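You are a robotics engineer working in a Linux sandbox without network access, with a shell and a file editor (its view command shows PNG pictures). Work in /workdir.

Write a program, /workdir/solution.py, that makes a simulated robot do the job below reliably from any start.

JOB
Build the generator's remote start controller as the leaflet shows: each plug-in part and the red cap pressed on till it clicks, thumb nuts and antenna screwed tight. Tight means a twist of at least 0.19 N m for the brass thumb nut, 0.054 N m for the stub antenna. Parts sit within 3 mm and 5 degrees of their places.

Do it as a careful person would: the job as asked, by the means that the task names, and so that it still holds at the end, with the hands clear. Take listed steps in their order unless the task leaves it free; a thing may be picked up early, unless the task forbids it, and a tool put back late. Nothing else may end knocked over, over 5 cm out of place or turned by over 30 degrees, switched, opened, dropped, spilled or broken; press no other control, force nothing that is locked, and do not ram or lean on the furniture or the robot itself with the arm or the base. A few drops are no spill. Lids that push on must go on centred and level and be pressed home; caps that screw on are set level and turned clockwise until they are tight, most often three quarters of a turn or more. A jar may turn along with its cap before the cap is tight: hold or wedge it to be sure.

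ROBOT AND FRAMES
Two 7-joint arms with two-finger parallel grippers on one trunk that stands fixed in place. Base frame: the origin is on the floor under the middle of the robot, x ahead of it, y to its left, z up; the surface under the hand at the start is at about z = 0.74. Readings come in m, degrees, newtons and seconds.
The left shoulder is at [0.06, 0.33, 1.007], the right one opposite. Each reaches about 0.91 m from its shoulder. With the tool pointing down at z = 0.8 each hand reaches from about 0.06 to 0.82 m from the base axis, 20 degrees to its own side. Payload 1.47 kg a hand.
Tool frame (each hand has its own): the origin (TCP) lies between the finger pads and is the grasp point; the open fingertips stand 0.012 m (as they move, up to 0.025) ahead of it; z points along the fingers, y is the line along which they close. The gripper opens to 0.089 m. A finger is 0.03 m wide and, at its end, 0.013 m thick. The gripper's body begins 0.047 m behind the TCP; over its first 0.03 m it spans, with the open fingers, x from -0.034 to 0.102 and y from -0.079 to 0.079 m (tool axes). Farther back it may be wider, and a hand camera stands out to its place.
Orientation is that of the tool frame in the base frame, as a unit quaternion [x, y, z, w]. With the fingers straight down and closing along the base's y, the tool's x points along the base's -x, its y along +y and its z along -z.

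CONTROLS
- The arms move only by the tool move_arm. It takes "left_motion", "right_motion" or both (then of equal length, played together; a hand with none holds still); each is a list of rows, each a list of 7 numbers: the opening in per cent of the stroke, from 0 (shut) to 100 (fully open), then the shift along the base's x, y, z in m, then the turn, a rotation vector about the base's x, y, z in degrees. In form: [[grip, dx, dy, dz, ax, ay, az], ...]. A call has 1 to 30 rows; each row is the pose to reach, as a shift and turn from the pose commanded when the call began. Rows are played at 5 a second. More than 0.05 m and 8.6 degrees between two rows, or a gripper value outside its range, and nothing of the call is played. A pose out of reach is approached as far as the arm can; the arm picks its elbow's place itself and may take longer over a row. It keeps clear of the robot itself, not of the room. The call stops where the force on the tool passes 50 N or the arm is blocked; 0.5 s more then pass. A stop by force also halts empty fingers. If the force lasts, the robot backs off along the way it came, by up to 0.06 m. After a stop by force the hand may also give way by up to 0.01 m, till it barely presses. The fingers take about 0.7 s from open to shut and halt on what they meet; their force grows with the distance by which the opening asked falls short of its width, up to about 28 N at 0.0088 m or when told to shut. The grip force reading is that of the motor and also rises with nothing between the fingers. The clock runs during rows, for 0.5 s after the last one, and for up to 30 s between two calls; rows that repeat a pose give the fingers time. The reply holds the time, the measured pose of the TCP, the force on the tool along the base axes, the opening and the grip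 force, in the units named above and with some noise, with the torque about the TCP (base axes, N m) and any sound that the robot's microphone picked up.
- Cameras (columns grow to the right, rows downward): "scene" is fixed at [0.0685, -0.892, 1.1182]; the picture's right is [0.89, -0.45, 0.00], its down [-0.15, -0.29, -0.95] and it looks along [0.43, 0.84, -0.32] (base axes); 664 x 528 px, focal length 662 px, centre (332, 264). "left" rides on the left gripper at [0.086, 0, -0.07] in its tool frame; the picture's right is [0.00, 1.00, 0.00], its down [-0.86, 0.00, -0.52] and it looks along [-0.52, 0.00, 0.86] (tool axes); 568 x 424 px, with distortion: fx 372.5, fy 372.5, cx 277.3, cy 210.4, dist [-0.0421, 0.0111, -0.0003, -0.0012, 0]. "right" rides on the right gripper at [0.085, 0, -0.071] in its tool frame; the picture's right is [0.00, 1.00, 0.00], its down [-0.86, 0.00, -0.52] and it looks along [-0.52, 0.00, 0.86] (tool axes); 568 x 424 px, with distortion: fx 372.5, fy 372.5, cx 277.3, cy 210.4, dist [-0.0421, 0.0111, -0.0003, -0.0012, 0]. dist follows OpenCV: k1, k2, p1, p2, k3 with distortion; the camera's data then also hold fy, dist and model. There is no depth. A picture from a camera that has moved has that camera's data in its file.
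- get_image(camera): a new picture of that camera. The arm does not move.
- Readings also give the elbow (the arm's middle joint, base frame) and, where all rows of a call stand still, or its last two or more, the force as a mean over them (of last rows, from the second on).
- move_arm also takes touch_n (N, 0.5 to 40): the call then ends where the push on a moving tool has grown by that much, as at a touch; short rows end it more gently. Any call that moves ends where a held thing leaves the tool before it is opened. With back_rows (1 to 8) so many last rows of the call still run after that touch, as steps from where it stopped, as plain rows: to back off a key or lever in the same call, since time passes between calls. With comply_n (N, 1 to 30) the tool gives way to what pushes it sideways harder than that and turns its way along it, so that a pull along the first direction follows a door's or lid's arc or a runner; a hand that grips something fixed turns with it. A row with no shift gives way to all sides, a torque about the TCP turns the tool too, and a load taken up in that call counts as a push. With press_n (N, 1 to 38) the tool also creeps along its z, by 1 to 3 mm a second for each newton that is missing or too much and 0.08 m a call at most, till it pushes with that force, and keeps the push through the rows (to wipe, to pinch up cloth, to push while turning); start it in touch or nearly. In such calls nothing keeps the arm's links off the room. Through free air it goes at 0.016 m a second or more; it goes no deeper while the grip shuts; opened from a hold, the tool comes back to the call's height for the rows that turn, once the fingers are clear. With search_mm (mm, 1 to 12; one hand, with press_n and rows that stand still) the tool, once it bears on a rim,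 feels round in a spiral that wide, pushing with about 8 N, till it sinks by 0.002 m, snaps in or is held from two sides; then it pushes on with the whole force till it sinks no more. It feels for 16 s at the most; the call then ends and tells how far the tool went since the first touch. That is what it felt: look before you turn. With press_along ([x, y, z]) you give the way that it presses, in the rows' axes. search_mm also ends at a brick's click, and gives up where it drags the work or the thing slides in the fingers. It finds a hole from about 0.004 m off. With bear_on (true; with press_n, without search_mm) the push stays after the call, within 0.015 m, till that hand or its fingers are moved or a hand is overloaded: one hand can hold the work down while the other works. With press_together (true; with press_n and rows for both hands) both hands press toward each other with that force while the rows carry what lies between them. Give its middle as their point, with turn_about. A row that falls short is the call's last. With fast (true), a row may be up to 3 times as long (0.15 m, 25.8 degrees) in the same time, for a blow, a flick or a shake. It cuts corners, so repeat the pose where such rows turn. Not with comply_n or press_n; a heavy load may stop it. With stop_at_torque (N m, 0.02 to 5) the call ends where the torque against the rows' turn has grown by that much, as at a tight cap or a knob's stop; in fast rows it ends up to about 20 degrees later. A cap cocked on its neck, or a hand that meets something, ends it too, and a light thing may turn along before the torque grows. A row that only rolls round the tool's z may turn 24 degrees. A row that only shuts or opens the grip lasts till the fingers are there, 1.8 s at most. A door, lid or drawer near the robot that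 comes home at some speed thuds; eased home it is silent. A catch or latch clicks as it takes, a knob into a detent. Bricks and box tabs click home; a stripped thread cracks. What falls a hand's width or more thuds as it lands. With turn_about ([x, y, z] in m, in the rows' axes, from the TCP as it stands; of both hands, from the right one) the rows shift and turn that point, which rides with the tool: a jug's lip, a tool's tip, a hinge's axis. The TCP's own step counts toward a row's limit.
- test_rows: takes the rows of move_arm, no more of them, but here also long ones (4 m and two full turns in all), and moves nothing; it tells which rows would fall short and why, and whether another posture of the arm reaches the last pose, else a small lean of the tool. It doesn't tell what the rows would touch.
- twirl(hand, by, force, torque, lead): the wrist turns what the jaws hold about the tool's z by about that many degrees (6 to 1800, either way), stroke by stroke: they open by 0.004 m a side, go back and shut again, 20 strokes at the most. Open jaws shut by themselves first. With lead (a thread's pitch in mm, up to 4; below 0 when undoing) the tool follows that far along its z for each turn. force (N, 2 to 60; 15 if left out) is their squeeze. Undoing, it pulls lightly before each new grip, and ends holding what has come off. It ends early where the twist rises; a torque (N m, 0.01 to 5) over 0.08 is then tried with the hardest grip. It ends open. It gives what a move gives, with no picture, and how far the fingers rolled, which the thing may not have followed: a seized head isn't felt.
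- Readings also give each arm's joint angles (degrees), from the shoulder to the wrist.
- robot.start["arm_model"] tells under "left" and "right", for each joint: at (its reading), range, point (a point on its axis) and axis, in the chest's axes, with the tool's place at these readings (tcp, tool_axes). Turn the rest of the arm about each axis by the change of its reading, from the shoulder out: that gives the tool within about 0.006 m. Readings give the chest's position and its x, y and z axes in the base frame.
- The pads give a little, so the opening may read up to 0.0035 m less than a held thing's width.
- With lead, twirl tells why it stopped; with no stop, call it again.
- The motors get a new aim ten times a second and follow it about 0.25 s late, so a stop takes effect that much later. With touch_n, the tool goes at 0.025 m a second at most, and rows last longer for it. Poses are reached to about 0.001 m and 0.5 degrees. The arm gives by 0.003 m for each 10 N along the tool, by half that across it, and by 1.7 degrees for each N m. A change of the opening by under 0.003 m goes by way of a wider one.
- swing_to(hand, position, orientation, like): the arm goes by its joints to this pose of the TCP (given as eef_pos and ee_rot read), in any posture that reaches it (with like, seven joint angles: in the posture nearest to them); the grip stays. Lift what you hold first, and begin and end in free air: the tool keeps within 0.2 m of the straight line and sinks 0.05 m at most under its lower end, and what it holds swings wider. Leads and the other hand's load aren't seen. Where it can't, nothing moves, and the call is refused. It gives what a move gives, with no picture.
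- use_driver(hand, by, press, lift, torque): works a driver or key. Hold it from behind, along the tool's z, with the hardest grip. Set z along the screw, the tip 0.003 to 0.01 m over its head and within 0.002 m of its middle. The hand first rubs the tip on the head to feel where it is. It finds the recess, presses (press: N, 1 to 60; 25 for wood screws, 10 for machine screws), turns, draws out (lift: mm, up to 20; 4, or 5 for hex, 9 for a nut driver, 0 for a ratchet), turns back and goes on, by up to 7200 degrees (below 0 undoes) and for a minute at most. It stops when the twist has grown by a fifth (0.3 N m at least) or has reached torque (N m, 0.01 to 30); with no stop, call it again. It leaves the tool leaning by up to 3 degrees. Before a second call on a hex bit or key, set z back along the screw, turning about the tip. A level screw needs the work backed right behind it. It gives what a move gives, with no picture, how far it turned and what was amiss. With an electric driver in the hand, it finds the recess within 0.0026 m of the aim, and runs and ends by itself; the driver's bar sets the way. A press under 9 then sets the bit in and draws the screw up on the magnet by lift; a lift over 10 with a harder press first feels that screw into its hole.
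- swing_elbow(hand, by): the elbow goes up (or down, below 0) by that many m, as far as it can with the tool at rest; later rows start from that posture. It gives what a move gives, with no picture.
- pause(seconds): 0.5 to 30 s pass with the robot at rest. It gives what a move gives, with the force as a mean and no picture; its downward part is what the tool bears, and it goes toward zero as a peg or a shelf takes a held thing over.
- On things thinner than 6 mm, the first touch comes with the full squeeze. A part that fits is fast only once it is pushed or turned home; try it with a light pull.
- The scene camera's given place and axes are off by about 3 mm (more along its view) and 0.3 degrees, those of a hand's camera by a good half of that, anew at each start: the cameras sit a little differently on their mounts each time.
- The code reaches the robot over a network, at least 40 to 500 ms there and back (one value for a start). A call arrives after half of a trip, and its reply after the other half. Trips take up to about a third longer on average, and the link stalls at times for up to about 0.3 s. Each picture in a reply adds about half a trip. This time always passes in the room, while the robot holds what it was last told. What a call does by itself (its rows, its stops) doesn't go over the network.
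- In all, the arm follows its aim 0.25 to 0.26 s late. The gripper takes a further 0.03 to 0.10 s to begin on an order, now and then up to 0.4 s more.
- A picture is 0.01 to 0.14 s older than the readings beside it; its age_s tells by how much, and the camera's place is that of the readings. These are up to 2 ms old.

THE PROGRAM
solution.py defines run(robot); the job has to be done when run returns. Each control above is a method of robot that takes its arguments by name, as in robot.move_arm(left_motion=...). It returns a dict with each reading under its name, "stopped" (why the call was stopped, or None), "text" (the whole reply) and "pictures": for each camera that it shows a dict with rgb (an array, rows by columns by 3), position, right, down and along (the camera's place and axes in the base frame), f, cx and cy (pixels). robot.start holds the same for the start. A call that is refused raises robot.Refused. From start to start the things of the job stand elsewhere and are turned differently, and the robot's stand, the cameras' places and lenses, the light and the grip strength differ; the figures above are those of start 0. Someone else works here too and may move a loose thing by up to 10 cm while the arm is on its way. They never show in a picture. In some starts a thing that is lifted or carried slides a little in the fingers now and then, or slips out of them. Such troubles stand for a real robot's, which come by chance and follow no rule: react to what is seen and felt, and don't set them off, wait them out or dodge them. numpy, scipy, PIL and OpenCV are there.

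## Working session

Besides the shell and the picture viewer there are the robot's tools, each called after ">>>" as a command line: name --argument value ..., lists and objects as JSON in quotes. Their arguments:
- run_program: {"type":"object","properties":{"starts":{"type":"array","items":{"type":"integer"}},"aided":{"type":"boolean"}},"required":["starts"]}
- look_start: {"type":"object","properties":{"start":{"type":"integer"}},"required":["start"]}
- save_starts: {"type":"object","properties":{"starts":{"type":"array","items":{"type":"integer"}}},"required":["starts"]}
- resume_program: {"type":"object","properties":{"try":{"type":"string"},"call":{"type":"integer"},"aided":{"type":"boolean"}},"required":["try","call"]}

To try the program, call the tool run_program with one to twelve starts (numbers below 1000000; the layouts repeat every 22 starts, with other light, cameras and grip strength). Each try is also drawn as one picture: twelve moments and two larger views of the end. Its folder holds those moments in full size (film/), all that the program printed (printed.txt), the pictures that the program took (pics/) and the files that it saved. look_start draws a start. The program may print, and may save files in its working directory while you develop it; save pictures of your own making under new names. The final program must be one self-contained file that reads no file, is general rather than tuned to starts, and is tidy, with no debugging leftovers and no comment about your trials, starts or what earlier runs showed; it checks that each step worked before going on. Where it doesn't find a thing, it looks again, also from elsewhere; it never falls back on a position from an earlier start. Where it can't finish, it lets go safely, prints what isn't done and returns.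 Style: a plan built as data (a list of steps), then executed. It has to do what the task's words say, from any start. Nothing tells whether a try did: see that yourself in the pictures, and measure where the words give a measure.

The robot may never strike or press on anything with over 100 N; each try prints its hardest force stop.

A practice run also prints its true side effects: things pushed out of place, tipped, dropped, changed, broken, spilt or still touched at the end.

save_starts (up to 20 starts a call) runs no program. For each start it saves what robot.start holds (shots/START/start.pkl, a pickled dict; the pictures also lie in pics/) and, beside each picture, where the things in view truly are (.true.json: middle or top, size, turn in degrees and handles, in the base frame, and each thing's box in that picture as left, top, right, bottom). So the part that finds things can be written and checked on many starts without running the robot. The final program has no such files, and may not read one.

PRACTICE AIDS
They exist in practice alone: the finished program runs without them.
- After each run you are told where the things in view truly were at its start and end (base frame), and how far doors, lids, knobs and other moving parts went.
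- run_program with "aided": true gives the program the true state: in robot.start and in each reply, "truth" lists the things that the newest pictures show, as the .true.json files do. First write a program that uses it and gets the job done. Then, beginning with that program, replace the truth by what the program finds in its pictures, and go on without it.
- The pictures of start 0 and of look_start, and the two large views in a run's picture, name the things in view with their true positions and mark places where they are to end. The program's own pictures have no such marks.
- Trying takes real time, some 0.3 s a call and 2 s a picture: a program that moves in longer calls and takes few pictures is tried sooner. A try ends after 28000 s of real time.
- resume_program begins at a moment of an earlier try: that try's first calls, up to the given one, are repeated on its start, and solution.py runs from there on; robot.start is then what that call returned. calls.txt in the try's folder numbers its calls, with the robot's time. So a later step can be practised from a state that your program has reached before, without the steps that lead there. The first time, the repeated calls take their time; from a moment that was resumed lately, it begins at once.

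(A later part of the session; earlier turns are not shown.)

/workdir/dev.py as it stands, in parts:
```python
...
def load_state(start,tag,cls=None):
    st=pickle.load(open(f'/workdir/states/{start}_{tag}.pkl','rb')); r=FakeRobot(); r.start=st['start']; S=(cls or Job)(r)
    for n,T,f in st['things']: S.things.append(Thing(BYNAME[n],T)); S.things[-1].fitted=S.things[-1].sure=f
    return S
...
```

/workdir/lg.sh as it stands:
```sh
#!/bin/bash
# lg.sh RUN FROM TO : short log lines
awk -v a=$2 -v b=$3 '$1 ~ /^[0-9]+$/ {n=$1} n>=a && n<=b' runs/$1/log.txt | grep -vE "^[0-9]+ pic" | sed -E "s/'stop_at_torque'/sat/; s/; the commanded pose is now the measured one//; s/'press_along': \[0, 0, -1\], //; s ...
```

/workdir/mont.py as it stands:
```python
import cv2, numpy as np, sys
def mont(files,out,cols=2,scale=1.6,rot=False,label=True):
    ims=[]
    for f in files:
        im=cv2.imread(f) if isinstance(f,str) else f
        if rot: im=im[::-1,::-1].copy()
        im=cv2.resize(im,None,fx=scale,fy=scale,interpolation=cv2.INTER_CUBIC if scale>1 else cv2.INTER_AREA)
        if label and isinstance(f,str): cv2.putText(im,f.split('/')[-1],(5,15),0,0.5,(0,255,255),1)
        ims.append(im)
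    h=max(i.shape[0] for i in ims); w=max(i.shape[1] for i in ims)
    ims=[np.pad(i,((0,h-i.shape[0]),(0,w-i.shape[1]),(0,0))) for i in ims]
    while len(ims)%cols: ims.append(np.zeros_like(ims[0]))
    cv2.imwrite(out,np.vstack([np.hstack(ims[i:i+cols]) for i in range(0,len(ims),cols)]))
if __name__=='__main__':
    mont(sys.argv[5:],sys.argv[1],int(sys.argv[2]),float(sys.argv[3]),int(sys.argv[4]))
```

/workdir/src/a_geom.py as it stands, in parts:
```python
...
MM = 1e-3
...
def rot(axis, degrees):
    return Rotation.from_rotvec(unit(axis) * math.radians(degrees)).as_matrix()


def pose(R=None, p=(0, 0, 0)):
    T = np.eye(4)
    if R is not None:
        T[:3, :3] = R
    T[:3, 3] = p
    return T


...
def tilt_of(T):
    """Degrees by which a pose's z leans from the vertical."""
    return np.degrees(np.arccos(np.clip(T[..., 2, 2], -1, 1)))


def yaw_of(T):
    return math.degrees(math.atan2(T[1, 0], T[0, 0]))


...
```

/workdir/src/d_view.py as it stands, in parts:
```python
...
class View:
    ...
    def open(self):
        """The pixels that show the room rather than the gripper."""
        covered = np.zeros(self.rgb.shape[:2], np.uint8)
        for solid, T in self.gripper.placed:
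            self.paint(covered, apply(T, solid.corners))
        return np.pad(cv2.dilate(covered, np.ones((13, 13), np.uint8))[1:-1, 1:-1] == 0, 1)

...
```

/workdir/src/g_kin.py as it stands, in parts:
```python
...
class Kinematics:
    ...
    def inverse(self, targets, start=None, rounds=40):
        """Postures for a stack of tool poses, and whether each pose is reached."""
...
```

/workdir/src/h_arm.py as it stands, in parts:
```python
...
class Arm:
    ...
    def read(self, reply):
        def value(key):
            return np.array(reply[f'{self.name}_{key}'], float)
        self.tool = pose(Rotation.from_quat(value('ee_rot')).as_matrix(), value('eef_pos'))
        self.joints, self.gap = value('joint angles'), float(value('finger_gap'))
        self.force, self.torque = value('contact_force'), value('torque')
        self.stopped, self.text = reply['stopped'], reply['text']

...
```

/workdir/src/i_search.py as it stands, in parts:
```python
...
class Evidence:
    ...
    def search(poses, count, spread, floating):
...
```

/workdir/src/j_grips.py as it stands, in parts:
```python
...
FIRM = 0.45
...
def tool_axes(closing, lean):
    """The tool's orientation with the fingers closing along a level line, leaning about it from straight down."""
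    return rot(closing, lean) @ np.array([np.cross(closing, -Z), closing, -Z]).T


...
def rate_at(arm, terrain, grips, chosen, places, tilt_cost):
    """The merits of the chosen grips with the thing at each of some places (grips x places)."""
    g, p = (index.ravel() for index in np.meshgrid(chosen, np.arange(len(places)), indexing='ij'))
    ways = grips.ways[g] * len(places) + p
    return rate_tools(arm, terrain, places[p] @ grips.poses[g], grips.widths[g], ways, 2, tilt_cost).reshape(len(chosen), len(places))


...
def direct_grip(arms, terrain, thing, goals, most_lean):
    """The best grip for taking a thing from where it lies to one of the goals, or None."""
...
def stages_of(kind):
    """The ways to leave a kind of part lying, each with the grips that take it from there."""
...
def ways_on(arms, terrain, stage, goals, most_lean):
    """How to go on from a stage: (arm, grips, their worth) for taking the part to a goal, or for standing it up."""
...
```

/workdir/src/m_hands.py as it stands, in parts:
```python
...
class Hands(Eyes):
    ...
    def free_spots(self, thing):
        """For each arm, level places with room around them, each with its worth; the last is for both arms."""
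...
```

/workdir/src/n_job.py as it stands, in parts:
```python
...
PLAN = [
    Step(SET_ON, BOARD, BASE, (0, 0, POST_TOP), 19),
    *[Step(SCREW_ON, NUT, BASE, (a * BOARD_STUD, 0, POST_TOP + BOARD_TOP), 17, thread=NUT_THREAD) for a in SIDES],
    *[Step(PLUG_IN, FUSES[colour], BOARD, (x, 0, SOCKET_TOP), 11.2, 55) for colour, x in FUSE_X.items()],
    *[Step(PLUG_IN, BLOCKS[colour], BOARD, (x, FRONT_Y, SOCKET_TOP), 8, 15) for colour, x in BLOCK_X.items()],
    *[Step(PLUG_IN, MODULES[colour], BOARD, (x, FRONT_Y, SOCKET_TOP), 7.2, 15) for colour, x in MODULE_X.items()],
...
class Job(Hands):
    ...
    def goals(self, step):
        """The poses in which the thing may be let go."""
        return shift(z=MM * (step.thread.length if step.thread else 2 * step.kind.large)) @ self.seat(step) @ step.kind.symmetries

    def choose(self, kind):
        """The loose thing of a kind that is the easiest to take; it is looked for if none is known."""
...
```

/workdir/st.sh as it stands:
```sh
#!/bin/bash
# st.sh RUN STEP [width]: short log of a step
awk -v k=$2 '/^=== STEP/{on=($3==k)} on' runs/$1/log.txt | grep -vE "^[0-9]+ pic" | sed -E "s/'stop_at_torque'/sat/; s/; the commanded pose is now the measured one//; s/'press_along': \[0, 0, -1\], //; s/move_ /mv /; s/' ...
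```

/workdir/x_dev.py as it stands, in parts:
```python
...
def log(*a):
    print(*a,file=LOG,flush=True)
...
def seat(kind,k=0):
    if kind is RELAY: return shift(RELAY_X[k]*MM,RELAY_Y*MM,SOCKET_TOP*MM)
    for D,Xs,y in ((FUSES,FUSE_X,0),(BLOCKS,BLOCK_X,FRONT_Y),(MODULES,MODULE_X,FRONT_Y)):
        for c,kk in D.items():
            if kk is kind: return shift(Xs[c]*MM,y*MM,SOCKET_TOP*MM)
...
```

```bash
cd /workdir; ./st.sh 027_start150 18 200 | grep -E "INSPECT|TAKE" | sed -n '1,2p;$p' ; ./st.sh 027_start150 18 200 | grep -E "INSPECT|TAKE" | tail -8;  grep -E "THING (base|red mush)" runs/027_start150/log.txt runs/027_start146/log.txt runs/027_start147/log.txt; cat > t27.py <<'E'
from dev import *
start,tag,k=int(sys.argv[1]),sys.argv[2],int(sys.argv[3])
S=load_state(start,tag); step=PLAN[k]
thing=S.choose(step.kind); print(thing.name,thing.centre,tilt_of(thing.T),'seat',S.seat(step)[:3,3])
terrain=S.terrain(thing); goals=S.goals(step)
g=direct_grip(S.arms,terrain,thing,goals,step.lean); print('direct',g and (g.arm.name,g.firmness,g.merit))
for arm in S.arms:
    print(arm.name,'spots',[(p.round(3).tolist(),round(w,2)) for p,w in S.free_spots(thing)[arm]])
for stage in stages_of(step.kind):
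    on=ways_on(S.arms,terrain,stage,goals,step.lean)
    print('stage',stage.upright,round(tilt_of(stage.T)),[(a.name,len(c),w.max().round(2)) for a,c,w in on])
    grips=stage.grips
    leans, usable = 180 - tilt_of(grips.poses), np.isfinite(stage.taking) & (grips.firmness > FIRM)
    chosen=np.flatnonzero(usable&(leans<step.lean+1)); print(' usable',usable.sum(),len(chosen))
    if len(chosen):
        print('  no arm',np.isfinite(rate_at(None,terrain,grips,chosen,goals,1.5)).any(1).sum(),[np.isfinite(rate_at(a,terrain,grips,chosen,goals,1.5)).any(1).sum() for a in S.arms])
E
python3 t27.py 150 s17 18; python3 t27.py 147 s5 6; python3 t27.py 146 s16 18
```

```text
INSPECT red mushroom cap at [538.0 487.0 752.0] tilt 179.4 moved 46.1 support 0.54 cpu 5 TRUTH d [0.2 0.2 0.5] tilt 179/180 yaw -43/-40
TAKE red mushroom cap left tilt 61 30 firm 1.33 slack 0.006 width 0.038 goal [490.73 312.22 758.8] 90
TAKE red mushroom cap right tilt 3 0 firm 1.69 slack 0.006 width 0.038 goal [499.66 25.27 833.0] 0
INSPECT red mushroom cap at [527.0 -409.0 773.0] tilt 176.7 moved 45.8 support 0.64 cpu 6 TRUTH d [0.8 0.2 0.7] tilt 177/180 yaw -96/132
TAKE red mushroom cap right tilt 57 30 firm 1.35 slack 0.006 width 0.038 goal [519.17 -363.09 778.8] 90
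INSPECT red mushroom cap at [527.0 -411.0 773.0] tilt 178.0 moved 48.3 support 0.64 cpu 6 TRUTH d [0.7 0.1 0.7] tilt 178/180 yaw -129/110
TAKE red mushroom cap right tilt 58 30 firm 1.31 slack 0.006 width 0.038 goal [515.22 -364.53 778.8] 90
INSPECT red mushroom cap at [525.0 -378.0 779.0] tilt 99.8 moved 4.2 support 0.6 cpu 5 TRUTH d [-0.5 0.2 -0.1] tilt 100/99 yaw 27/48
TAKE red mushroom cap right tilt 61 40 firm 1.42 slack 0.006 width 0.038 goal [521.27 -375.01 760.0] 0
INSPECT red mushroom cap at [523.0 -374.0 772.0] tilt 3.3 moved 1.7 support 0.62 cpu 6 TRUTH d [-0.1 -0.3 -0.1] tilt 3/0 yaw 111/80
TAKE red mushroom cap right tilt 3 0 firm 1.69 slack 0.006 width 0.038 goal [499.66 25.27 833.0] 0
runs/027_start150/log.txt:THING base [545.0, -49.0, 762.0] 0
runs/027_start150/log.txt:THING red mushroom cap [478.0, -7.0, 770.0] 0
runs/027_start146/log.txt:THING base [545.0, -50.0, 762.0] 0
runs/027_start146/log.txt:THING red mushroom cap [518.0, -7.0, 770.0] 0
runs/027_start147/log.txt:THING base [545.0, -49.0, 762.0] 0
runs/027_start147/log.txt:THING red mushroom cap [776.0, 386.0, 752.0] 0
red mushroom cap [0.52  0.459 0.758] 89.90045797901763 seat [0.5   0.025 0.833]
direct None
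left spots [([0.5, 0.32, 0.74], np.float64(-0.01)), ([0.5, 0.4, 0.74], np.float64(-0.08)), ([0.5, 0.24, 0.74], np.float64(-0.1)), ([0.495, -0.04, 0.828], np.float64(-1.7))]
right spots [([0.521, -0.375, 0.76], np.float64(-0.05)), ([0.599, -0.375, 0.76], np.float64(-0.25)), ([0.5, -0.56, 0.74], np.float64(-0.84)), ([0.495, -0.04, 0.828], np.float64(-1.7))]
stage True 0 [('left', 10, np.float64(3.69)), ('right', 10, np.float64(3.69))]
 usable 1032 1032
  no arm 1032 [np.int64(1032), np.int64(1032)]
stage False 90 [('left', 10, np.float64(0.19)), ('right', 10, np.float64(0.19))]
 usable 379 0
blue blade fuse [ 0.421 -0.153  0.744] 86.85587646117945 seat [ 0.546 -0.107  0.784]
direct None
left spots [([0.56, 0.32, 0.74], np.float64(-0.01)), ([0.48, 0.32, 0.74], np.float64(-0.01)), ([0.52, 0.38, 0.74], np.float64(-0.05)), ([0.48, 0.16, 0.74], np.float64(-1.7))]
right spots [([0.599, -0.374, 0.76], np.float64(-0.24)), ([0.521, -0.375, 0.76], np.float64(-0.35)), ([0.52, -0.56, 0.74], np.float64(-0.9)), ([0.48, 0.16, 0.74], np.float64(-1.7))]
stage False 87 [('left', 10, np.float64(-0.87)), ('right', 10, np.float64(2.34)), ('right', 10, np.float64(-0.87))]
 usable 112 88
  no arm 70 [np.int64(0), np.int64(70)]
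stage False 90 [('left', 2, np.float64(1.17)), ('left', 10, np.float64(0.14)), ('right', 6, np.float64(2.11)), ('right', 10, np.float64(0.14))]
 usable 785 615
  no arm 89 [np.int64(2), np.int64(27)]
red mushroom cap [ 0.523 -0.375  0.777] 89.91453341764195 seat [0.5   0.024 0.833]
direct None
left spots [([0.54, 0.34, 0.74], np.float64(-0.01)), ([0.48, 0.3, 0.74], np.float64(-0.04)), ([0.48, 0.38, 0.74], np.float64(-0.06)), ([0.495, -0.041, 0.828], np.float64(-1.7))]
right spots [([0.52, -0.305, 0.76], np.float64(-0.03)), ([0.521, -0.445, 0.76], np.float64(-0.12)), ([0.598, -0.305, 0.76], np.float64(-0.22)), ([0.495, -0.041, 0.828], np.float64(-1.7))]
stage True 0 [('left', 10, np.float64(3.69)), ('right', 10, np.float64(3.69))]
 usable 1032 1032
  no arm 1032 [np.int64(1032), np.int64(1032)]
stage False 90 [('left', 10, np.float64(0.19)), ('right', 10, np.float64(0.19))]
 usable 379 0
```

```bash
cd /workdir; grep -E "THING" runs/027_start149/log.txt | head -7; grep -nE "stops so far|REFUSED|out of reach" runs/027_start149/log.txt | head -3 | cut -c1-400; ./lg.sh 027_start149 222 236 260; tail -12 runs/027_start149/log.txt | cut -c1-200; tail -3 runs/027_start149/calls.txt
```

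```text
THING base [344.0, 0.0, 762.0] 0
THING circuit board [311.0, 278.0, 755.0] 0
THING clear cover [564.0, 1.0, 785.0] 0
THING leaflet [784.0, -33.0, 872.0] 0
THING tray [360.0, -325.0, 751.0] 0
THING peg board [502.0, 319.0, 753.0] 0
THING yellow blade fuse [225.0, -318.0, 744.0] 87
129:97 swing_to REFUSED it found no way there; nothing moved
258:205 twirl r 594.8 {'by': 23, 'force': 15, 'torque': 0.2} p [345.8, 87.8, 809.7] F [-0.8, 0.0, 1.7] T [0.0, -0.02, 0.0] g 0.0 22.5 stops so far: 1, the hardest at 50 N stopped: the force on the tool passed its limit at 50 N (the readings are from after the stop); the commanded pose is now the measured one fingers rolled: 0.0 strokes: 0
260:206 move_ r 597.1 {'n': 7, 'to': [34, -1.3, 0.8, -9.6, 0.1, 0.1, -54.8]} p [343.3, 88.4, 805.9] F [-5.4, -6.6, 13.0] T [-0.16, 0.25, 0.05] g 31.9 5.1 stops so far: 1, the hardest at 50 N
222 twirl r 702.8 {by: 23 force: 15 torque: 0.2} p [345.2 88.6 800.0] F [0.6 -0.9 -0.7] T [-0.01 -0.01 -0.04] g 38.6 0.2 stops so far: 3 the hardest at 50 N fingers rolled: 13.0 strokes: 2 stopped: the twist at the wrist rose to the torque asked for
223 mv r 704.0 {n: 1 to: [34 0 0 0 0 0 0.0]} p [345.2 88.6 800.0] F [0.4 -0.8 -0.5] T [-0.02 -0.05 -0.01] g 30.1 0 stops so far: 3 the hardest at 50 N
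224 mv r 705.3 {n: 3 to: [34 -0.1 -0.4 0.1 -0.3 0.2 17.4]} p [345.6 88.4 799.6] F [0.2 0.4 -0.7] T [0.02 0.01 0.03] g 29.7 0.1 stops so far: 3 the hardest at 50 N
225 twirl r 718.1 {by: 23 force: 15 torque: 0.2} p [345.2 88.1 799.8] F [-0.1 0.2 0.0] T [0.01 0.06 0.01] g 38.8 0.1 stops so far: 3 the hardest at 50 N fingers rolled: 13.0 strokes: 2 stopped: the twist at the wrist rose to the torque asked for
226 mv r 719.2 {n: 1 to: [34 0 0 0 0 0 0.0]} p [345.2 88.1 799.8] F [0.3 -0.6 0.3] T [0.03 0.01 -0.03] g 30.2 0.1 stops so far: 3 the hardest at 50 N
227 mv r 720.5 {n: 3 to: [34 0 0.1 0.3 -0.1 0.2 21.8]} p [345.3 86.9 800.5] F [-0.5 0.3 -0.4] T [0 -0.03 -0.01] g 30.2 0 stops so far: 3 the hardest at 50 N
228 twirl r 746.8 {by: 23 force: 15 torque: 0.2} p [344.0 86.7 809.8] F [0.4 0.3 0.4] T [-0.03 0.01 0.02] g 0 20.8 stops so far: 3 the hardest at 50 N fingers rolled: 0 strokes: 0 stopped: the grip shut on nothing
TWIST False
229 mv r 748.8 {n: 6 to: [34 -0.1 -0.1 -9.7 0 -0.7 -45.0]} p [343.1 86.7 805.7] F [-4.1 -5.4 12.2] T [-0.06 0.24 0.08] g 32.8 5.0 stops so far: 3 the hardest at 50 N
230 mv r 750.2 {sat: 0.1 n: 30 to: [34 0 0 0 0 0 0.0]} p [348.0 88.1 810.4] F [0.7 -0.4 2.8] T [0.01 0.03 -0.01] g 24.9 0.4 stops so far: 3 the hardest at 50 N STOP3: the held thing left the tool
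231 mv r 751.3 {n: 1 to: [34 0 0 0 0 0 0.0]} p [347.7 88.3 810.0] F [-0.2 -0.5 -0.2] T [-0.01 0.01 -0.01] g 29.9 0 stops so far: 3 the hardest at 50 N
232 mv r 752.6 {n: 3 to: [34 -3.8 -1.7 -9.9 -0.7 0 20.0]} p [345.2 87.1 801.3] F [0.5 -0.2 1.6] T [0.03 0.04 0.0] g 29.9 0 stops so far: 3 the hardest at 50 N
233 twirl r 764.1 {by: 23 force: 15 torque: 0.2} p [344.7 86.6 801.1] F [-1.4 -0.9 -0.9] T [0.01 0.05 -0.02] g 38.0 0.2 stops so far: 3 the hardest at 50 N fingers rolled: 0 strokes: 2 stopped: the twist at the wrist rose to the torque asked for
234 mv r 765.3 {n: 1 to: [34 0 0 0 0 0 0.0]} p [345.0 86.4 801.3] F [-0.7 0.1 -0.2] T [-0.01 0.03 0.02] g 29.8 0.1 stops so far: 3 the hardest at 50 N
235 mv r 766.3 {n: 1 to: [34 -0.3 0.3 -1.2 0.2 0.2 0.3]} p [343.9 87.5 800.4] F [0.2 0.2 -0.3] T [0.02 -0.01 0.02] g 29.8 0.2 stops so far: 3 the hardest at 50 N
236 twirl r 779.0 {by: 23 force: 15 torque: 0.27} p [345.2 87.4 800.7] F [0 0.1 0.0] T [-0.02 -0.01 -0.02] g 38.2 0 stops so far: 3 the hardest at 50 N fingers rolled: 23.0 strokes: 2
                                 ~~~~~~~~~~^^^^^^
  File "solution.py", line 2109, in fetch
    self.inspect(thing)
    ~~~~~~~~~~~~^^^^^^^
  File "solution.py", line 2475, in inspect
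    sup=s.support(thing,thing.T,thing.views) if thing.kind.large else assess(thing.shape,thing.T,[Evidence(v,s.lying(thing)) for v in thing.views]).support
                                                                      ~~~~~~^^^^^^^^^^^^^^^^^^^^^^^^^^^^^^^^^^^^^^^^^^^^^^^^^^^^^^^^^^^^^^^^^^^^^^^
  File "solution.py", line 1192, in assess
    odds, area = sum(e.colours(shape, T[None]) for e in evidence)[:, 0]
                 ~~~~~~~~~~~~~~~~~~~~~~~~~~~~~~~~~~~~~~~~~~~~~~~~^^^^^^
TypeError: 'int' object is not subscriptable

330 1150.4 s swing_to
331 1152.2 s move_arm
332 1154.1 s move_arm
```

View /workdir/runs/027_start149/film.png

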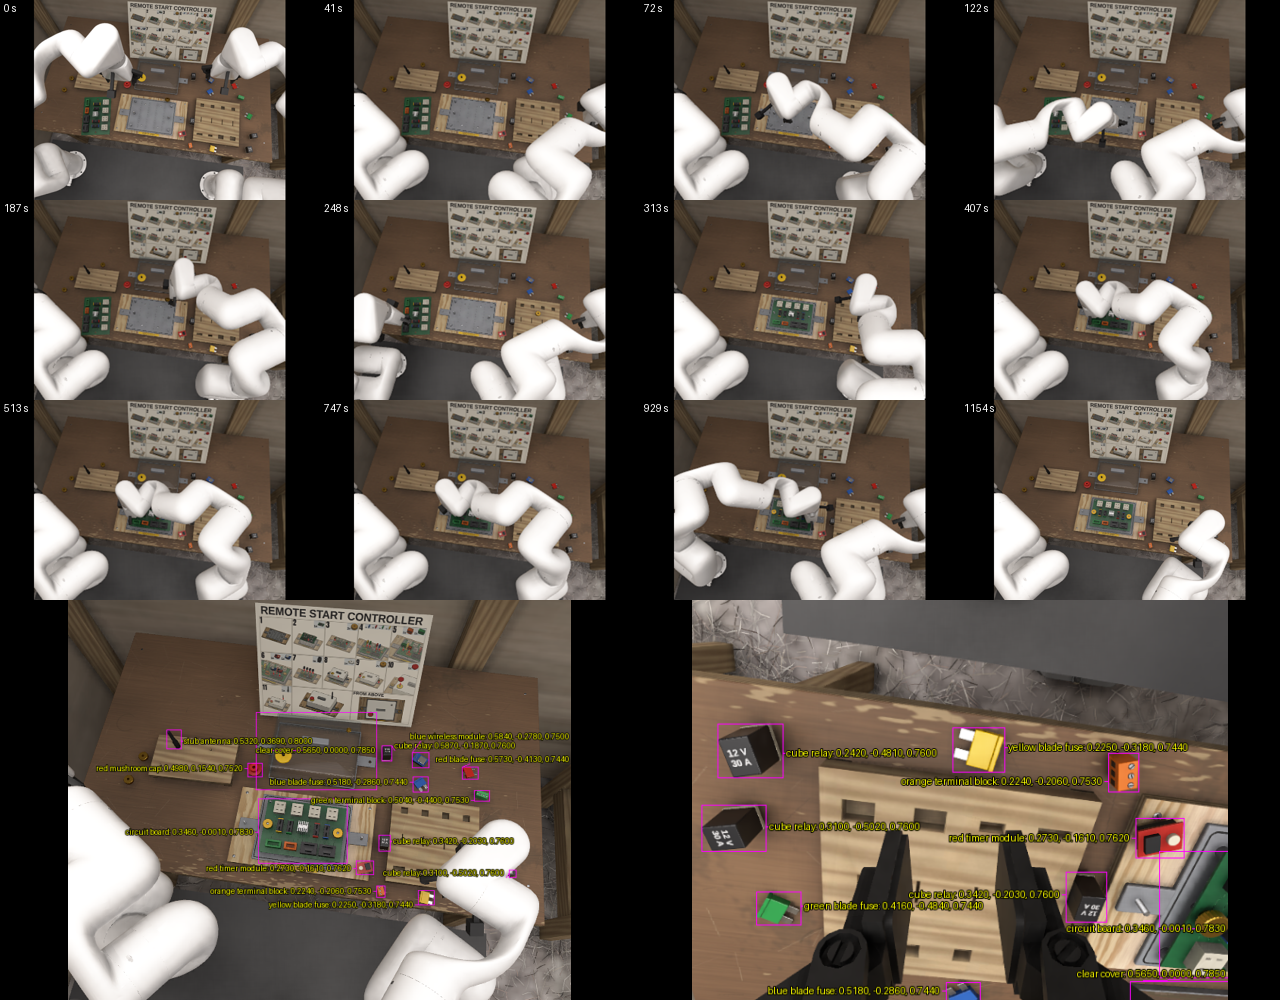

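```bash
cd /workdir; ./lg.sh 027_start149 186 221 230 | sed -E 's/stops so far: ([0-9]+) the hardest at 50 N/S\1/; s/stopped: the twist at the wrist rose to the torque asked for/ROSE/; s/fingers rolled/r/' | cut -c1-200; ./lg.sh 027_start149 326 333 200
```

```text
186 mv r 488.0 {sat: 0.1 n: 30 to: [34 0 0 0 0 0 0.0]} p [344.4 88.5 798.7] F [0.9 0.5 -0.1] T [-0.03 0.02 0.0] g 30.2 0.1
187 mv r 489.0 {n: 1 to: [34 -0.5 -0.9 1.4 0.2 0.1 0.1]} p [343.8 87.9 800.6] F [-0.4 -0.7 -1.0] T [-0.03 -0.02 -0.02] g 30.2 0.1
188 mv r 500.7 {sat: 0.1 n: 30 to: [34 0 0 0 0 0 0.0]} p [343.6 87.8 800.8] F [1.0 -0.1 0.5] T [-0.06 0.01 0.0] g 30.2 0.1
189 mv r 501.8 {n: 1 to: [34 0.3 -0.2 -0.7 -0.2 0.1 0.1]} p [344.7 87.1 800.3] F [0.6 0.4 -0.8] T [-0.01 -0.01 -0.01] g 30.2 0.1
190 mv r 513.2 {sat: 0.1 n: 30 to: [34 0 0 0 0 0 0.0]} p [343.3 86.7 800.9] F [-1.0 -0.4 0.1] T [0.05 -0.01 0.0] g 29.6 0.1
191 mv r 514.1 {n: 1 to: [34 0.6 0.9 -0.8 0 -0.2 -0.2]} p [344.0 87.3 799.4] F [-0.2 0.3 -0.4] T [0 0 0.0] g 29.6 0.1
192 mv r 526.6 {sat: 0.1 n: 30 to: [34 0 0 0 0 0 0.0]} p [343.3 87.1 798.6] F [0.2 0.5 0.2] T [-0.03 -0.03 0.0] g 30.3 0.0
193 mv r 527.6 {n: 1 to: [34 0.6 0.5 1.5 0.3 -0.1 -0.0]} p [344.6 87.7 800.9] F [-0.4 -0.5 0.1] T [0 -0.01 0.01] g 30.3 0.0
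194 mv r 536.7 {sat: 0.1 n: 30 to: [34 0 0 0 0 0 0.0]} p [344.8 88.3 801.1] F [1.3 0.3 0.2] T [-0.03 0.04 -0.02] g 30.3 0.0
195 mv r 537.6 {n: 1 to: [34 -0.9 -0.7 -1.0 0 0.3 -0.2]} p [344.1 87.3 799.3] F [0.8 -0.5 -0.2] T [-0.02 0.01 -0.03] g 30.3 0.0
196 mv r 548.8 {sat: 0.1 n: 30 to: [34 0 0 0 0 0 0.0]} p [343.3 87.5 799.9] F [-0.7 0 -1.0] T [-0.03 -0.01 0.03] g 29.9 0.1
197 mv r 549.8 {n: 1 to: [34 0.6 0.1 0.2 -0.2 -0.1 0.1]} p [343.8 87.8 800.4] F [0.1 -0.6 -0.6] T [0.01 0.02 0.0] g 29.9 0.1
198 mv r 561.5 {sat: 0.1 n: 30 to: [34 0 0 0 0 0 0.0]} p [343.4 87.2 800.2] F [-0.1 0.1 -0.6] T [0.03 -0.03 -0.03] g 30 0.0
199 mv r 562.5 {n: 1 to: [34 0.5 0.4 -0.1 0 0 -0.0]} p [344.8 88.1 798.9] F [-0.4 -0.1 0.0] T [-0.05 0.01 0.0] g 30 0.1
200 mv r 574.6 {sat: 0.1 n: 30 to: [34 0 0 0 0 0 0.0]} p [345.5 88.6 800.1] F [0 0.2 0.5] T [-0.01 -0.01 0.01] g 29.3 0.0
201 mv r 575.5 {n: 1 to: [34 -1.6 -1.0 0 0.1 -0.1 0.1]} p [343.2 86.6 799.6] F [0.3 -0.2 0.0] T [0.02 -0.02 0.0] g 29.3 0.1
202 mv r 580.7 {sat: 0.1 n: 30 to: [34 0 0 0 0 0 0.0]} p [344.2 86.7 799.7] F [0.3 0 1.6] T [0.01 0 0.01] g 30.2 0 STOP14: the torque grew by the amount asked
203 mv r 581.6 {n: 1 to: [34 0 0 0 0 0 0.0]} p [344.4 86.9 799.6] F [-0.4 0.5 0.3] T [0 -0.01 -0.02] g 30.2 0.0
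204 mv r 582.8 {n: 2 to: [34 -0.5 0.7 0.5 -0.3 0 16.0]} p [344.5 87.6 800.9] F [0.5 0.5 -1.2] T [-0.04 -0.02 -0.01] g 30.2 0.0
205 twirl r 594.8 {by: 23 force: 15 torque: 0.2} p [345.8 87.8 809.7] F [-0.8 0 1.7] T [0 -0.02 0.0] g 0 22.5 S1 stopped: the force on the tool passed its limit at 50 N (the readings are from after
TWIST False
206 mv r 597.1 {n: 7 to: [34 -1.3 0.8 -9.6 0.1 0.1 -54.8]} p [343.3 88.4 805.9] F [-5.4 -6.6 13.0] T [-0.16 0.25 0.05] g 31.9 5.1 S1
207 mv r 625.6 {sat: 0.1 n: 30 to: [34 0 0 0 0 0 0.0]} p [344.7 93.2 808.5] F [-2.4 3.1 11.2] T [-0.06 0.1 0.0] g 30.2 1.3 S1
208 mv r 627.2 {n: 1 to: [34 -0.2 -4.6 -8.4 -0.6 0 0.1]} p [344.2 93.0 807.5] F [-6.2 3.5 25.1] T [-0.1 0.23 -0.02] g 32.8 6.2 S1
209 mv r 628.9 {sat: 0.1 n: 30 to: [34 0 0 0 0 0 0.0]} p [347.2 91.8 810.2] F [-0.8 -2.3 3.8] T [-0.04 0.06 0.03] g 21.4 0.5 S1 STOP3: the torque grew by the amount asked
210 mv r 630.1 {n: 1 to: [34 0 0 0 0 0 0.0]} p [347.2 91.9 809.1] F [0.2 0.6 0.7] T [-0.02 -0.01 -0.01] g 29.9 0 S1
211 mv r 631.2 {n: 2 to: [34 -2.7 -3.3 -9.0 -0.2 -0.2 13.7]} p [344.2 88.6 800.7] F [-0.5 -0.2 -0.2] T [0 0.02 0.02] g 29.9 0 S1
212 twirl r 654.6 {by: 23 force: 15 torque: 0.2} p [344.4 89.1 810.0] F [0.3 0 -0.4] T [0.01 0 -0.01] g 0 0.1 S2 stopped: the force on the tool passed its limit at 50 N (the readings are from after
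TWIST False
213 mv r 656.8 {n: 7 to: [34 0.2 -0.2 -9.9 0.1 -0.4 -54.8]} p [344.2 88.9 806.7] F [-5.2 -5.6 13.9] T [-0.17 0.25 0.1] g 32.0 3.8 S2
214 mv r 658.4 {sat: 0.1 n: 30 to: [34 0 0 0 0 0 0.0]} p [347.0 89.1 810.6] F [0.5 -0.7 1.1] T [0.02 0 0.02] g 20.9 0 S2 STOP2: the torque grew by the amount asked
215 mv r 659.5 {n: 1 to: [34 0 0 0 0 0 0.0]} p [346.7 89.3 809.3] F [-0.2 0.5 0.2] T [-0.01 -0.01 0.01] g 29.5 0 S2
216 mv r 660.5 {n: 1 to: [34 -2.1 -0.4 -9.2 0.2 0 0.6]} p [344.5 88.9 801.3] F [-0.6 -0.7 -0.2] T [0 -0.03 0.04] g 29.5 0 S2
217 twirl r 683.8 {by: 23 force: 15 torque: 0.2} p [344.2 88.6 809.9] F [-1.0 -1.3 1.9] T [-0.04 -0.01 0.0] g 0.3 0.1 S3 stopped: the force on the tool passed its limit at 50 N (the readings are fr
TWIST False
218 mv r 686.0 {n: 7 to: [34 0.1 -0.2 -9.8 0.2 -0.8 -55.1]} p [345.7 89.4 801.5] F [-0.9 0 -0.3] T [0.01 0.01 0.0] g 30 0.1 S3
219 mv r 687.6 {sat: 0.1 n: 30 to: [34 0 0 0 0 0 0.0]} p [346.0 89.5 801.0] F [-0.6 1.1 -0.3] T [-0.02 -0.02 0.04] g 30 0 S3 STOP4: the torque grew by the amount asked
220 mv r 688.6 {n: 1 to: [34 0 0 0 0 0 0.0]} p [345.9 89.7 801.0] F [-0.1 0.3 -0.3] T [0.04 -0.02 -0.02] g 30 0.1 S3
221 mv r 689.9 {n: 3 to: [34 -1.6 -1.3 -0.9 0.3 -0.2 21.3]} p [343.4 87.9 799.7] F [0 -0.9 0.5] T [0.03 -0.02 -0.01] g 30 0 S3
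326 mv l 1132.0 {n: 1 to: [33 0 0 0 0 0 0.0]} p [345.5 -88.2 799.8] F [0.2 0.4 0.8] T [-0.03 -0.01 0.0] g 28.1 0.1 stops so far: 3 the hardest at 50 N
327 mv l 1133.0 {n: 1 to: [33 -0.1 1.9 0.3 0 0 3.3]} p [345.4 -86.1 800.4] F [0.3 -0.2 -0.3] T [-0.04 0 0.01] g 28.1 0 stops so far: 3 the hardest at 50 N
328 twirl l 1144.2 {by: 23 force: 15 torque: 0.27} p [345.1 -86.2 800.2] F [2.3 -0.4 0.2] T [0.03 -0.07 -0.01] g 37.9 0.1 stops so far: 3 the hardest at 50 N fingers rolled: 1.0 strokes: 2 stopped: th
TWIST True
329 mv l 1145.3 {n: 1 to: [33 0 0 0 0 0 0.0]} p [345.1 -86.4 800.1] F [-0.7 0.2 -0.2] T [-0.01 0.01 0.01] g 29.7 0 stops so far: 3 the hardest at 50 N
330 mv l 1146.7 {n: 3 to: [33 0 0 45.0 0 0 0.0]} p [343.5 -85.2 846.0] F [-0.9 0 -0.6] T [-0.01 -0.01 0.01] g 29.7 0 stops so far: 3 the hardest at 50 N
SAVED s2 call 330
=== STEP 3 yellow blade fuse cpu 182
331 swing l 1150.4  p [300.1 450.4 1040.1] F [0.7 0 -0.2] T [0.04 -0.01 0.01] g 29.7 0 stops so far: 3 the hardest at 50 N
332 swing_to REFUSED it found no way there; nothing moved
333 mv r 1152.2 {n: 4 to: [34 -44.7 93.3 -73.3 -0.2 4.1 -7.1]} p [258.6 -358.9 965.9] F [0 0 0.3] T [0 0.02 0.02] g 30.5 0.1 stops so far: 3 the hardest at 50 N
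```

```bash
cd /workdir; python3 - <<'E'
import json,glob
for st in range(22):
    th={}
    for c in ['scene','left','right']:
        for t in json.load(open(f'shots/{st}/pics/000_{c}.true.json'))['things']: th[(t['name'],tuple(t['centre']))]=t
    th=list(th.values())
    cov=[t for t in th if t['name']=='clear cover']
    xs=[t['centre'][0] for t in th if t['name'] not in('clear cover','circuit board')]
    cap=[t['tilt'] for t in th if 'cap' in t['name']]; ant=[t['tilt'] for t in th if 'antenna' in t['name']]
    print(st,'cover',[round(v,2) for v in cov[0]['centre'][:2]] if cov else None,'x',round(min(xs),2),round(max(xs),2),'cap',cap,'ant',ant,len(th))
E
```

```text
0 cover [0.72, 0.06] x 0.38 0.74 cap [0] ant [0] 16
1 cover [0.72, 0.04] x 0.36 0.75 cap [0] ant [0] 16
2 cover [0.72, -0.04] x 0.36 0.76 cap [0] ant [0] 16
3 cover [0.78, 0.02] x 0.42 0.8 cap [0] ant [0] 16
4 cover [0.71, 0.0] x 0.37 0.77 cap [0] ant [0] 16
5 cover [0.71, 0.1] x 0.36 0.78 cap [0] ant [0] 16
6 cover [0.78, -0.09] x 0.41 0.83 cap [0] ant [0] 16
7 cover [0.77, 0.0] x 0.41 0.76 cap [16] ant [0] 16
8 cover [0.71, -0.04] x 0.37 0.76 cap [0] ant [0] 16
9 cover [0.73, -0.07] x 0.36 0.78 cap [0] ant [0] 16
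10 cover [0.72, 0.03] x 0.38 0.73 cap [10] ant [0] 16
11 cover [0.76, -0.0] x 0.42 0.77 cap [0] ant [0] 16
12 cover [0.68, -0.08] x 0.3 0.73 cap [0] ant [0] 16
13 cover [0.73, -0.1] x 0.38 0.79 cap [0] ant [0] 16
14 cover [0.77, -0.06] x 0.42 0.81 cap [0] ant [0] 16
15 cover [0.77, -0.09] x 0.42 0.79 cap [0] ant [0] 16
16 cover [0.72, 0.04] x 0.37 0.76 cap [0] ant [0] 16
17 cover [0.56, 0.0] x 0.22 0.59 cap [180] ant [0] 16
18 cover [0.77, -0.05] x 0.48 0.84 cap [0] ant [0] 16
19 cover [0.77, -0.0] x 0.41 0.82 cap [0] ant [0] 16
20 cover [0.77, 0.0] x 0.47 0.79 cap [0] ant [0] 16
21 cover [0.69, 0.0] x 0.32 0.75 cap [0] ant [0] 16
```

```bash
cd /workdir; cat > t28.py <<'E'
from dev import *
import re
for d in sorted(glob.glob('runs/02[257]_start*')):
    start=int(d.split('start')[-1])
    try: S=load_state(start,'s-1')
    except Exception as e: continue
    L=open(d+'/log.txt').read().split('\n'); out=[]
    for i,l in enumerate(L):
        if l.startswith('ROLL'):
            yaw,span=map(float,l.split()[1:3])
            if span>100: continue
            tw=[m for m in L[i:i+120] if ' twirl ' in m]
            if not tw: continue
            h=tw[0].split()[2]; p=np.array(eval(re.search(r' p (\[.*?\])',tw[0])[1]))*MM
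            arm=S.left if h=='l' else S.right
            best=min((pose(rot(Z,a)@tool_axes(Y,0),p) for a in range(360)),key=lambda T:abs((yaw_of(T)-yaw+180)%360-180))
            q=arm.kinematics.inverse(best[None])[0][0]
            out.append(f"{h}{q[6]:.0f}/{span:.0f}")
    print(d[5:],out)
print(S.right.kinematics.limits.T, S.left.kinematics.limits.T)
E
python3 t28.py; grep -h "twirl" runs/02[257]*/log.txt | grep -E "strokes: 0|shut on nothing" | cut -c1-150 | head
```

```text
022_start138 ['l-25/23', 'r103/23', 'l162/46', 'l162/46', 'l162/46', 'l162/46', 'l162/46']
022_start139 ['l-37/23', 'l166/38', 'r-55/46', 'l164/46']
022_start140 ['r-45/23', 'l165/23', 'l165/23', 'r-52/46', 'r-52/46', 'r-52/46', 'r-52/46']
022_start141 ['r-59/44', 'l168/23', 'l165/46', 'l165/46', 'l165/46', 'l164/46', 'l165/46']
022_start142 ['l146/23', 'l170/38', 'r-49/46', 'l167/46', 'l167/46', 'l167/46', 'l167/46']
022_start2211 ['r-55/46', 'r103/46', 'r103/46', 'r103/46', 'r103/46', 'r103/46']
025_start140 ['r128/46']
025_start143 ['r-42/23', 'r118/23', 'l-29/46', 'l-8/44']
025_start144 ['l-24/23', 'l-4/23', 'r130/44', 'l4/46']
025_start145 ['l-16/38', 'l-13/23', 'l-16/46', 'r-92/46']
027_start146 ['l-32/23', 'l-13/23', 'l-23/46']
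027_start147 ['l149/23', 'l149/23', 'l149/23', 'l-20/23', 'l-23/46', 'r95/46']
027_start148 ['l-44/23', 'l-44/23', 'l-16/23', 'l-36/46', 'l-4/46']
027_start149 ['r155/23', 'l-4/23']
027_start150 ['l-30/23', 'r-63/23', 'l157/46', 'r96/46']
027_start151 ['l-26/40', 'l-20/23', 'l-29/46', 'l-7/46']
[[-175. -116. -175.   -3. -175.  -95. -175.]
 [ 175.  118.  175.  181.  175.  178.  175.]] [[-175. -116. -175.   -3. -175.  -95. -175.]
 [ 175.  118.  175.  181.  175.  178.  175.]]
727 twirl l 2044.7 {'by': 720, 'force': 15, 'torque': 0.085, 'lead': 0.7} p [595.2, -79.3, 894.5] F [0.3, -0.4, 0.6] T [0.01, 0.03, 0.02] g 0.1 22.8 f
205 twirl r 594.8 {'by': 23, 'force': 15, 'torque': 0.2} p [345.8, 87.8, 809.7] F [-0.8, 0.0, 1.7] T [0.0, -0.02, 0.0] g 0.0 22.5 stops so far: 1, the
212 twirl r 654.6 {'by': 23, 'force': 15, 'torque': 0.2} p [344.4, 89.1, 810.0] F [0.3, 0.0, -0.4] T [0.01, 0.0, -0.01] g 0.0 0.1 stops so far: 2, the
217 twirl r 683.8 {'by': 23, 'force': 15, 'torque': 0.2} p [344.2, 88.6, 809.9] F [-1.0, -1.3, 1.9] T [-0.04, -0.01, 0.0] g 0.3 0.1 stops so far: 3, t
228 twirl r 746.8 {'by': 23, 'force': 15, 'torque': 0.2} p [344.0, 86.7, 809.8] F [0.4, 0.3, 0.4] T [-0.03, 0.01, 0.02] g 0.0 20.8 stops so far: 3, th
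```

```bash
cd /workdir; ./st.sh 027_start147 1 260 | sed -E 's/stopped: the twist at the wrist rose to the torque asked for/ROSE/; s/ T \[[^]]*\]//' | grep -vE "mv . [0-9.]+ \{n: 1 " | head -70 | cut -c1-170
```

```text
=== STEP 1 nut cpu 189
102 swing r 226.5  p [300.2 -450.3 1040.5] F [-0.5 -0.4 -0.8] g 88.6 0.1
103 swing l 228.9  p [478.0 109.9 845.2] F [-0.1 0.7 0.2] g 29.8 0.0
106 swing l 235.7  p [471.9 81.6 845.7] F [0.6 -0.2 -0.7] g 29.8 0.0
INSPECT nut at [490 92.0 760.0] tilt 3.0 moved 0.9 support 0.63 cpu 5 TRUTH d [-103.1 -12.7 0.7] tilt 3/0 yaw 4/-3
TAKE nut left tilt 3 0 firm 1.61 slack 0.006 width 0.025 goal [544.24 37.6 777.2] 0
110 swing l 250  p [490.2 95.4 822.4] F [0.3 -0.5 -0.7] g 36.5 0.0
THERE True 511 1.8 0.61 TRUTH d [-103.1 -12.7 0.7] tilt 3/0 yaw 4/-3
112 mv l 251.8 {n: 2 to: [42 0.7 -0.3 -25.4 0.1 0 -0.2]} p [488.8 96.1 796.4] F [-0.5 0.4 0.3] g 36.5 0.1
115 mv l 254.9 {touch_n: 5 n: 4 to: [42 -1.1 -0.2 -17.8 0 0.1 -0.1]} p [489.6 95.4 780.4] F [-0.2 0.5 -0.4] g 36.5 0.1
117 mv l 258.5 {touch_n: 15 n: 2 to: [0 0 0 45.0 0 0 0.0]} p [490.6 94.7 826.0] F [0.1 0.3 -0.3] g 24.8 24.7
118 swing l 259.9  p [545.4 41.2 838.5] F [-0.1 -0.4 0.0] g 24.8 24.7
119 mv l 261.1 {n: 2 to: [0 -0.1 0.5 -11.8 -0.1 -0.1 0.1]} p [544.6 42.0 827.6] F [-0.5 0.2 -0.1] g 24.8 24.9
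HOLD [-0.2 0.2 -0.1 -0.1 -2.5 -0.0] 510 1.2 0.52 TRUTH d [-49.8 -67.2 48.6] tilt 3/0 yaw 75/-3
124 mv l 267.0 {touch_n: 3.5 n: 8 to: [0 -0.5 -0.5 -23.1 -0.2 -0.1 -0.1]} p [545.8 40.4 804.1] F [2.7 -1.5 -0.7] g 24.8 25.2 STOP7: TOUCH; 
HEIGHT 6.3 off [ 1.  -0.6]
HEIGHT 6.3 off [ 1.  -0.6]
RELEASE nut [545.2 36.99 776.49 0 -0.23 75.37]
126 mv l 269.2 {n: 3 to: [34 0 0 45.0 0 0 0.0]} p [544.7 41.0 848.3] F [0.1 0.4 -0.1] g 29.6 0.0
ROLL 101 23
128 swing l 271.5  p [544.1 36.1 846.6] F [0.2 -1.3 0.5] g 29.6 0.1
129 mv l 272.5 {n: 2 to: [34 0.1 1.5 -26.1 0 0.2 -0.1]} p [544.8 39.2 819.3] F [0.1 0.7 0.3] g 29.6 0.0
132 mv l 275.9 {touch_n: 5 n: 5 to: [34 -0.6 -0.5 -20.4 0 0 0.0]} p [544.3 36.7 799.6] F [-0.3 -0.3 0.4] g 29.6 0.1
136 twirl l 284.8 {by: 23 force: 15 torque: 0.2} p [544.7 37.5 800.1] F [1.0 0.2 -0.2] g 37.5 0 rolled: 23.0 strokes: 1
TWIST False
137 mv l 286.0 {n: 3 to: [33 0 0 0 -0.1 -0.3 22.9]} p [544.7 37.9 799.6] F [1.2 -0.5 0.4] g 29.8 0.1
138 mv l 297.8 {sat: 0.1 n: 30 to: [33 0 0 0 0 0 0.0]} p [545.3 38.1 799.8] F [0.1 -0.1 0.0] g 29.4 0.0
140 mv l 307.7 {sat: 0.1 n: 30 to: [33 0 0 0 0 0 0.0]} p [543.7 37.3 799.4] F [0.2 0 0.0] g 29.4 0.1
142 mv l 320.7 {sat: 0.1 n: 30 to: [33 0 0 0 0 0 0.0]} p [545.1 36.8 801.1] F [0.1 -0.3 0.7] g 28.9 0.0
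144 mv l 333.2 {sat: 0.1 n: 30 to: [33 0 0 0 0 0 0.0]} p [545.1 37.7 800.6] F [-0.3 0.4 0.2] g 29.1 0.2
146 mv l 345.5 {sat: 0.1 n: 30 to: [33 0 0 0 0 0 0.0]} p [544.9 37.6 800.0] F [-0.3 -0.2 -0.6] g 28.8 0.1
148 mv l 355.3 {sat: 0.1 n: 30 to: [33 0 0 0 0 0 0.0]} p [544.4 37.9 799.1] F [-0.3 -0.4 -0.3] g 28.8 0.0
150 mv l 368.3 {sat: 0.1 n: 30 to: [33 0 0 0 0 0 0.0]} p [544.8 37.1 800.6] F [-0.3 0.3 0.0] g 29.2 0.0
152 mv l 380.7 {sat: 0.1 n: 30 to: [33 0 0 0 0 0 0.0]} p [544.2 38.2 800.7] F [0.3 0.5 0.1] g 28.8 0.1
154 mv l 393.8 {sat: 0.1 n: 30 to: [33 0 0 0 0 0 0.0]} p [544.3 37.2 799.6] F [-0.2 0.5 -0.4] g 29.3 0.1
156 mv l 406.2 {sat: 0.1 n: 30 to: [33 0 0 0 0 0 0.0]} p [545.4 37.1 801.0] F [0 0.2 0.1] g 29.3 0.0
158 mv l 418.7 {sat: 0.1 n: 30 to: [33 0 0 0 0 0 0.0]} p [544.5 37.6 798.9] F [0.1 0.7 0.1] g 29.3 0.1
160 mv l 429.1 {sat: 0.1 n: 30 to: [33 0 0 0 0 0 0.0]} p [545.0 38.0 800.5] F [-0.8 -0.8 -0.3] g 29.3 0.1
162 mv l 441.6 {sat: 0.1 n: 30 to: [33 0 0 0 0 0 0.0]} p [545.4 37.7 800.5] F [0.6 0.8 0.7] g 29.6 0.0
164 mv l 454.2 {sat: 0.1 n: 30 to: [33 0 0 0 0 0 0.0]} p [543.5 37.6 799.4] F [0.2 0.7 0.3] g 28.8 0.0
166 mv l 466.0 {sat: 0.1 n: 30 to: [33 0 0 0 0 0 0.0]} p [544.8 36.1 800.3] F [0.9 -0.4 0.3] g 29.8 0.1
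168 mv l 476.9 {sat: 0.1 n: 30 to: [33 0 0 0 0 0 0.0]} p [545.2 38.8 800.1] F [0.7 0.2 0.9] g 29.2 0.1
170 mv l 487.3 {sat: 0.1 n: 30 to: [33 0 0 0 0 0 0.0]} p [545.0 36.7 800.4] F [1.1 -0.1 0.7] g 24.8 13.4 STOP23: TORQ
172 mv l 489.3 {n: 2 to: [33 -0.1 -0.4 -0.9 0 0.2 8.7]} p [545.0 37.6 799.7] F [-0.5 -0.3 0.0] g 29.2 0.1
173 twirl l 501.5 {by: 23 force: 15 torque: 0.2} p [545.1 37.6 799.5] F [0.4 -1.8 0.6] g 38.2 0.1 rolled: 8.0 strokes: 2 ROSE
175 mv l 503.6 {n: 2 to: [33 0 -0.1 0.6 -0.1 0.1 10.4]} p [544.6 38.1 800.7] F [0.4 -0.5 0.1] g 28.8 0.0
176 twirl l 515.3 {by: 23 force: 15 torque: 0.2} p [544.9 37.9 800.7] F [-0.2 0.5 0.9] g 38.2 0 rolled: 9.0 strokes: 2 ROSE
178 mv l 517.3 {n: 2 to: [33 0 -0.4 -0.6 0 0.2 13.9]} p [544.5 37.3 800.2] F [0.2 -0.4 0.8] g 28.9 0.2
179 twirl l 529.9 {by: 23 force: 15 torque: 0.2} p [544.8 37.4 800.2] F [0.5 0.8 -0.2] g 38.8 0.1 rolled: 13.0 strokes: 2 ROSE
181 mv l 532.0 {n: 2 to: [33 0 0.1 -0.1 0.2 0 15.1]} p [544.9 37.6 800.2] F [-0.5 0.3 0.5] g 28.8 0.0
182 twirl l 544.4 {by: 23 force: 15 torque: 0.2} p [544.9 37.7 800.0] F [-0.4 0.2 0.4] g 38.9 0 rolled: 13.0 strokes: 2 ROSE
TWIST False
183 mv l 545.7 {n: 3 to: [33 0 -0.2 0.1 0.2 0 17.1]} p [544.7 37.2 799.9] F [-0.3 0.4 -0.4] g 28.7 0.0
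184 mv l 547.2 {sat: 0.1 n: 30 to: [33 0 0 0 0 0 0.0]} p [544.9 37.9 800.1] F [0.1 -0.2 -0.4] g 24.9 13.8 STOP3: TORQ
186 mv l 549.5 {n: 3 to: [33 0.1 -0.3 0.1 0 0.2 21.0]} p [544.7 37.2 800.1] F [0.7 0.1 -0.1] g 29.3 0.1
187 twirl l 562.6 {by: 23 force: 15 torque: 0.2} p [545.0 37.7 800.2] F [-0.2 -0.3 0.3] g 38.8 0 rolled: 13.0 strokes: 2 ROSE
189 mv l 564.8 {n: 3 to: [33 0 -0.2 -0.1 0 -0.2 18.5]} p [544.4 36.9 800.4] F [0.3 -0.7 0.0] g 28.6 0.0
190 twirl l 577.7 {by: 23 force: 15 torque: 0.2} p [545.0 37.6 800.1] F [-0.2 -0.5 -0.4] g 38.9 0.1 rolled: 14.0 strokes: 2 ROSE
192 mv l 580 {n: 3 to: [33 0 -0.2 0 0 0.2 18.7]} p [544.9 37.6 799.9] F [0.6 -0.2 -1.2] g 28.9 0.0
193 twirl l 592.8 {by: 23 force: 15 torque: 0.2} p [544.9 37.7 799.8] F [-0.8 0.4 0.4] g 38.6 0.1 rolled: 14.0 strokes: 2 ROSE
195 mv l 595.1 {n: 3 to: [33 0 -0.2 0.3 0 0.2 19.2]} p [544.8 37.4 800.1] F [-0.7 -0.1 -0.6] g 28.9 0.0
196 twirl l 607.6 {by: 23 force: 15 torque: 0.2} p [545.0 37.8 800.1] F [-0.7 0.2 0.0] g 38.8 0 rolled: 13.0 strokes: 2 ROSE
TWIST False
197 mv l 608.8 {n: 3 to: [33 0 -0.3 0 0 0 19.0]} p [545.2 37.9 799.9] F [0.2 -0.1 0.5] g 28.8 0.0
198 mv l 610.4 {sat: 0.1 n: 30 to: [33 0 0 0 0 0 0.0]} p [545.0 37.6 800.1] F [-1.0 -0.5 -0.2] g 25.0 13.5 STOP3: TORQ
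200 mv l 612.6 {n: 3 to: [33 0 -0.1 0 0.1 -0.1 21.9]} p [545.6 38.3 800.1] F [0.4 -0.3 -0.1] g 29.0 0.1
201 twirl l 625.4 {by: 23 force: 15 torque: 0.2} p [545.1 38.3 799.9] F [-0.3 0 0.0] g 38.7 0 rolled: 13.0 strokes: 2 ROSE
203 mv l 627.7 {n: 3 to: [33 0 -0.8 0.2 -0.1 -0.1 19.2]} p [545.2 38.1 800.3] F [0.2 -0.1 -0.7] g 28.6 0.0
204 twirl l 640.3 {by: 23 force: 15 torque: 0.2} p [545.0 38.6 800.4] F [-0.3 0 -0.1] g 38.8 0.1 rolled: 13.0 strokes: 2 ROSE
206 mv l 642.5 {n: 3 to: [33 -0.2 -1.1 -0.3 -0.3 0.1 19.5]} p [544.9 38.4 800.2] F [0.3 0.2 0.2] g 28.7 0.0
```

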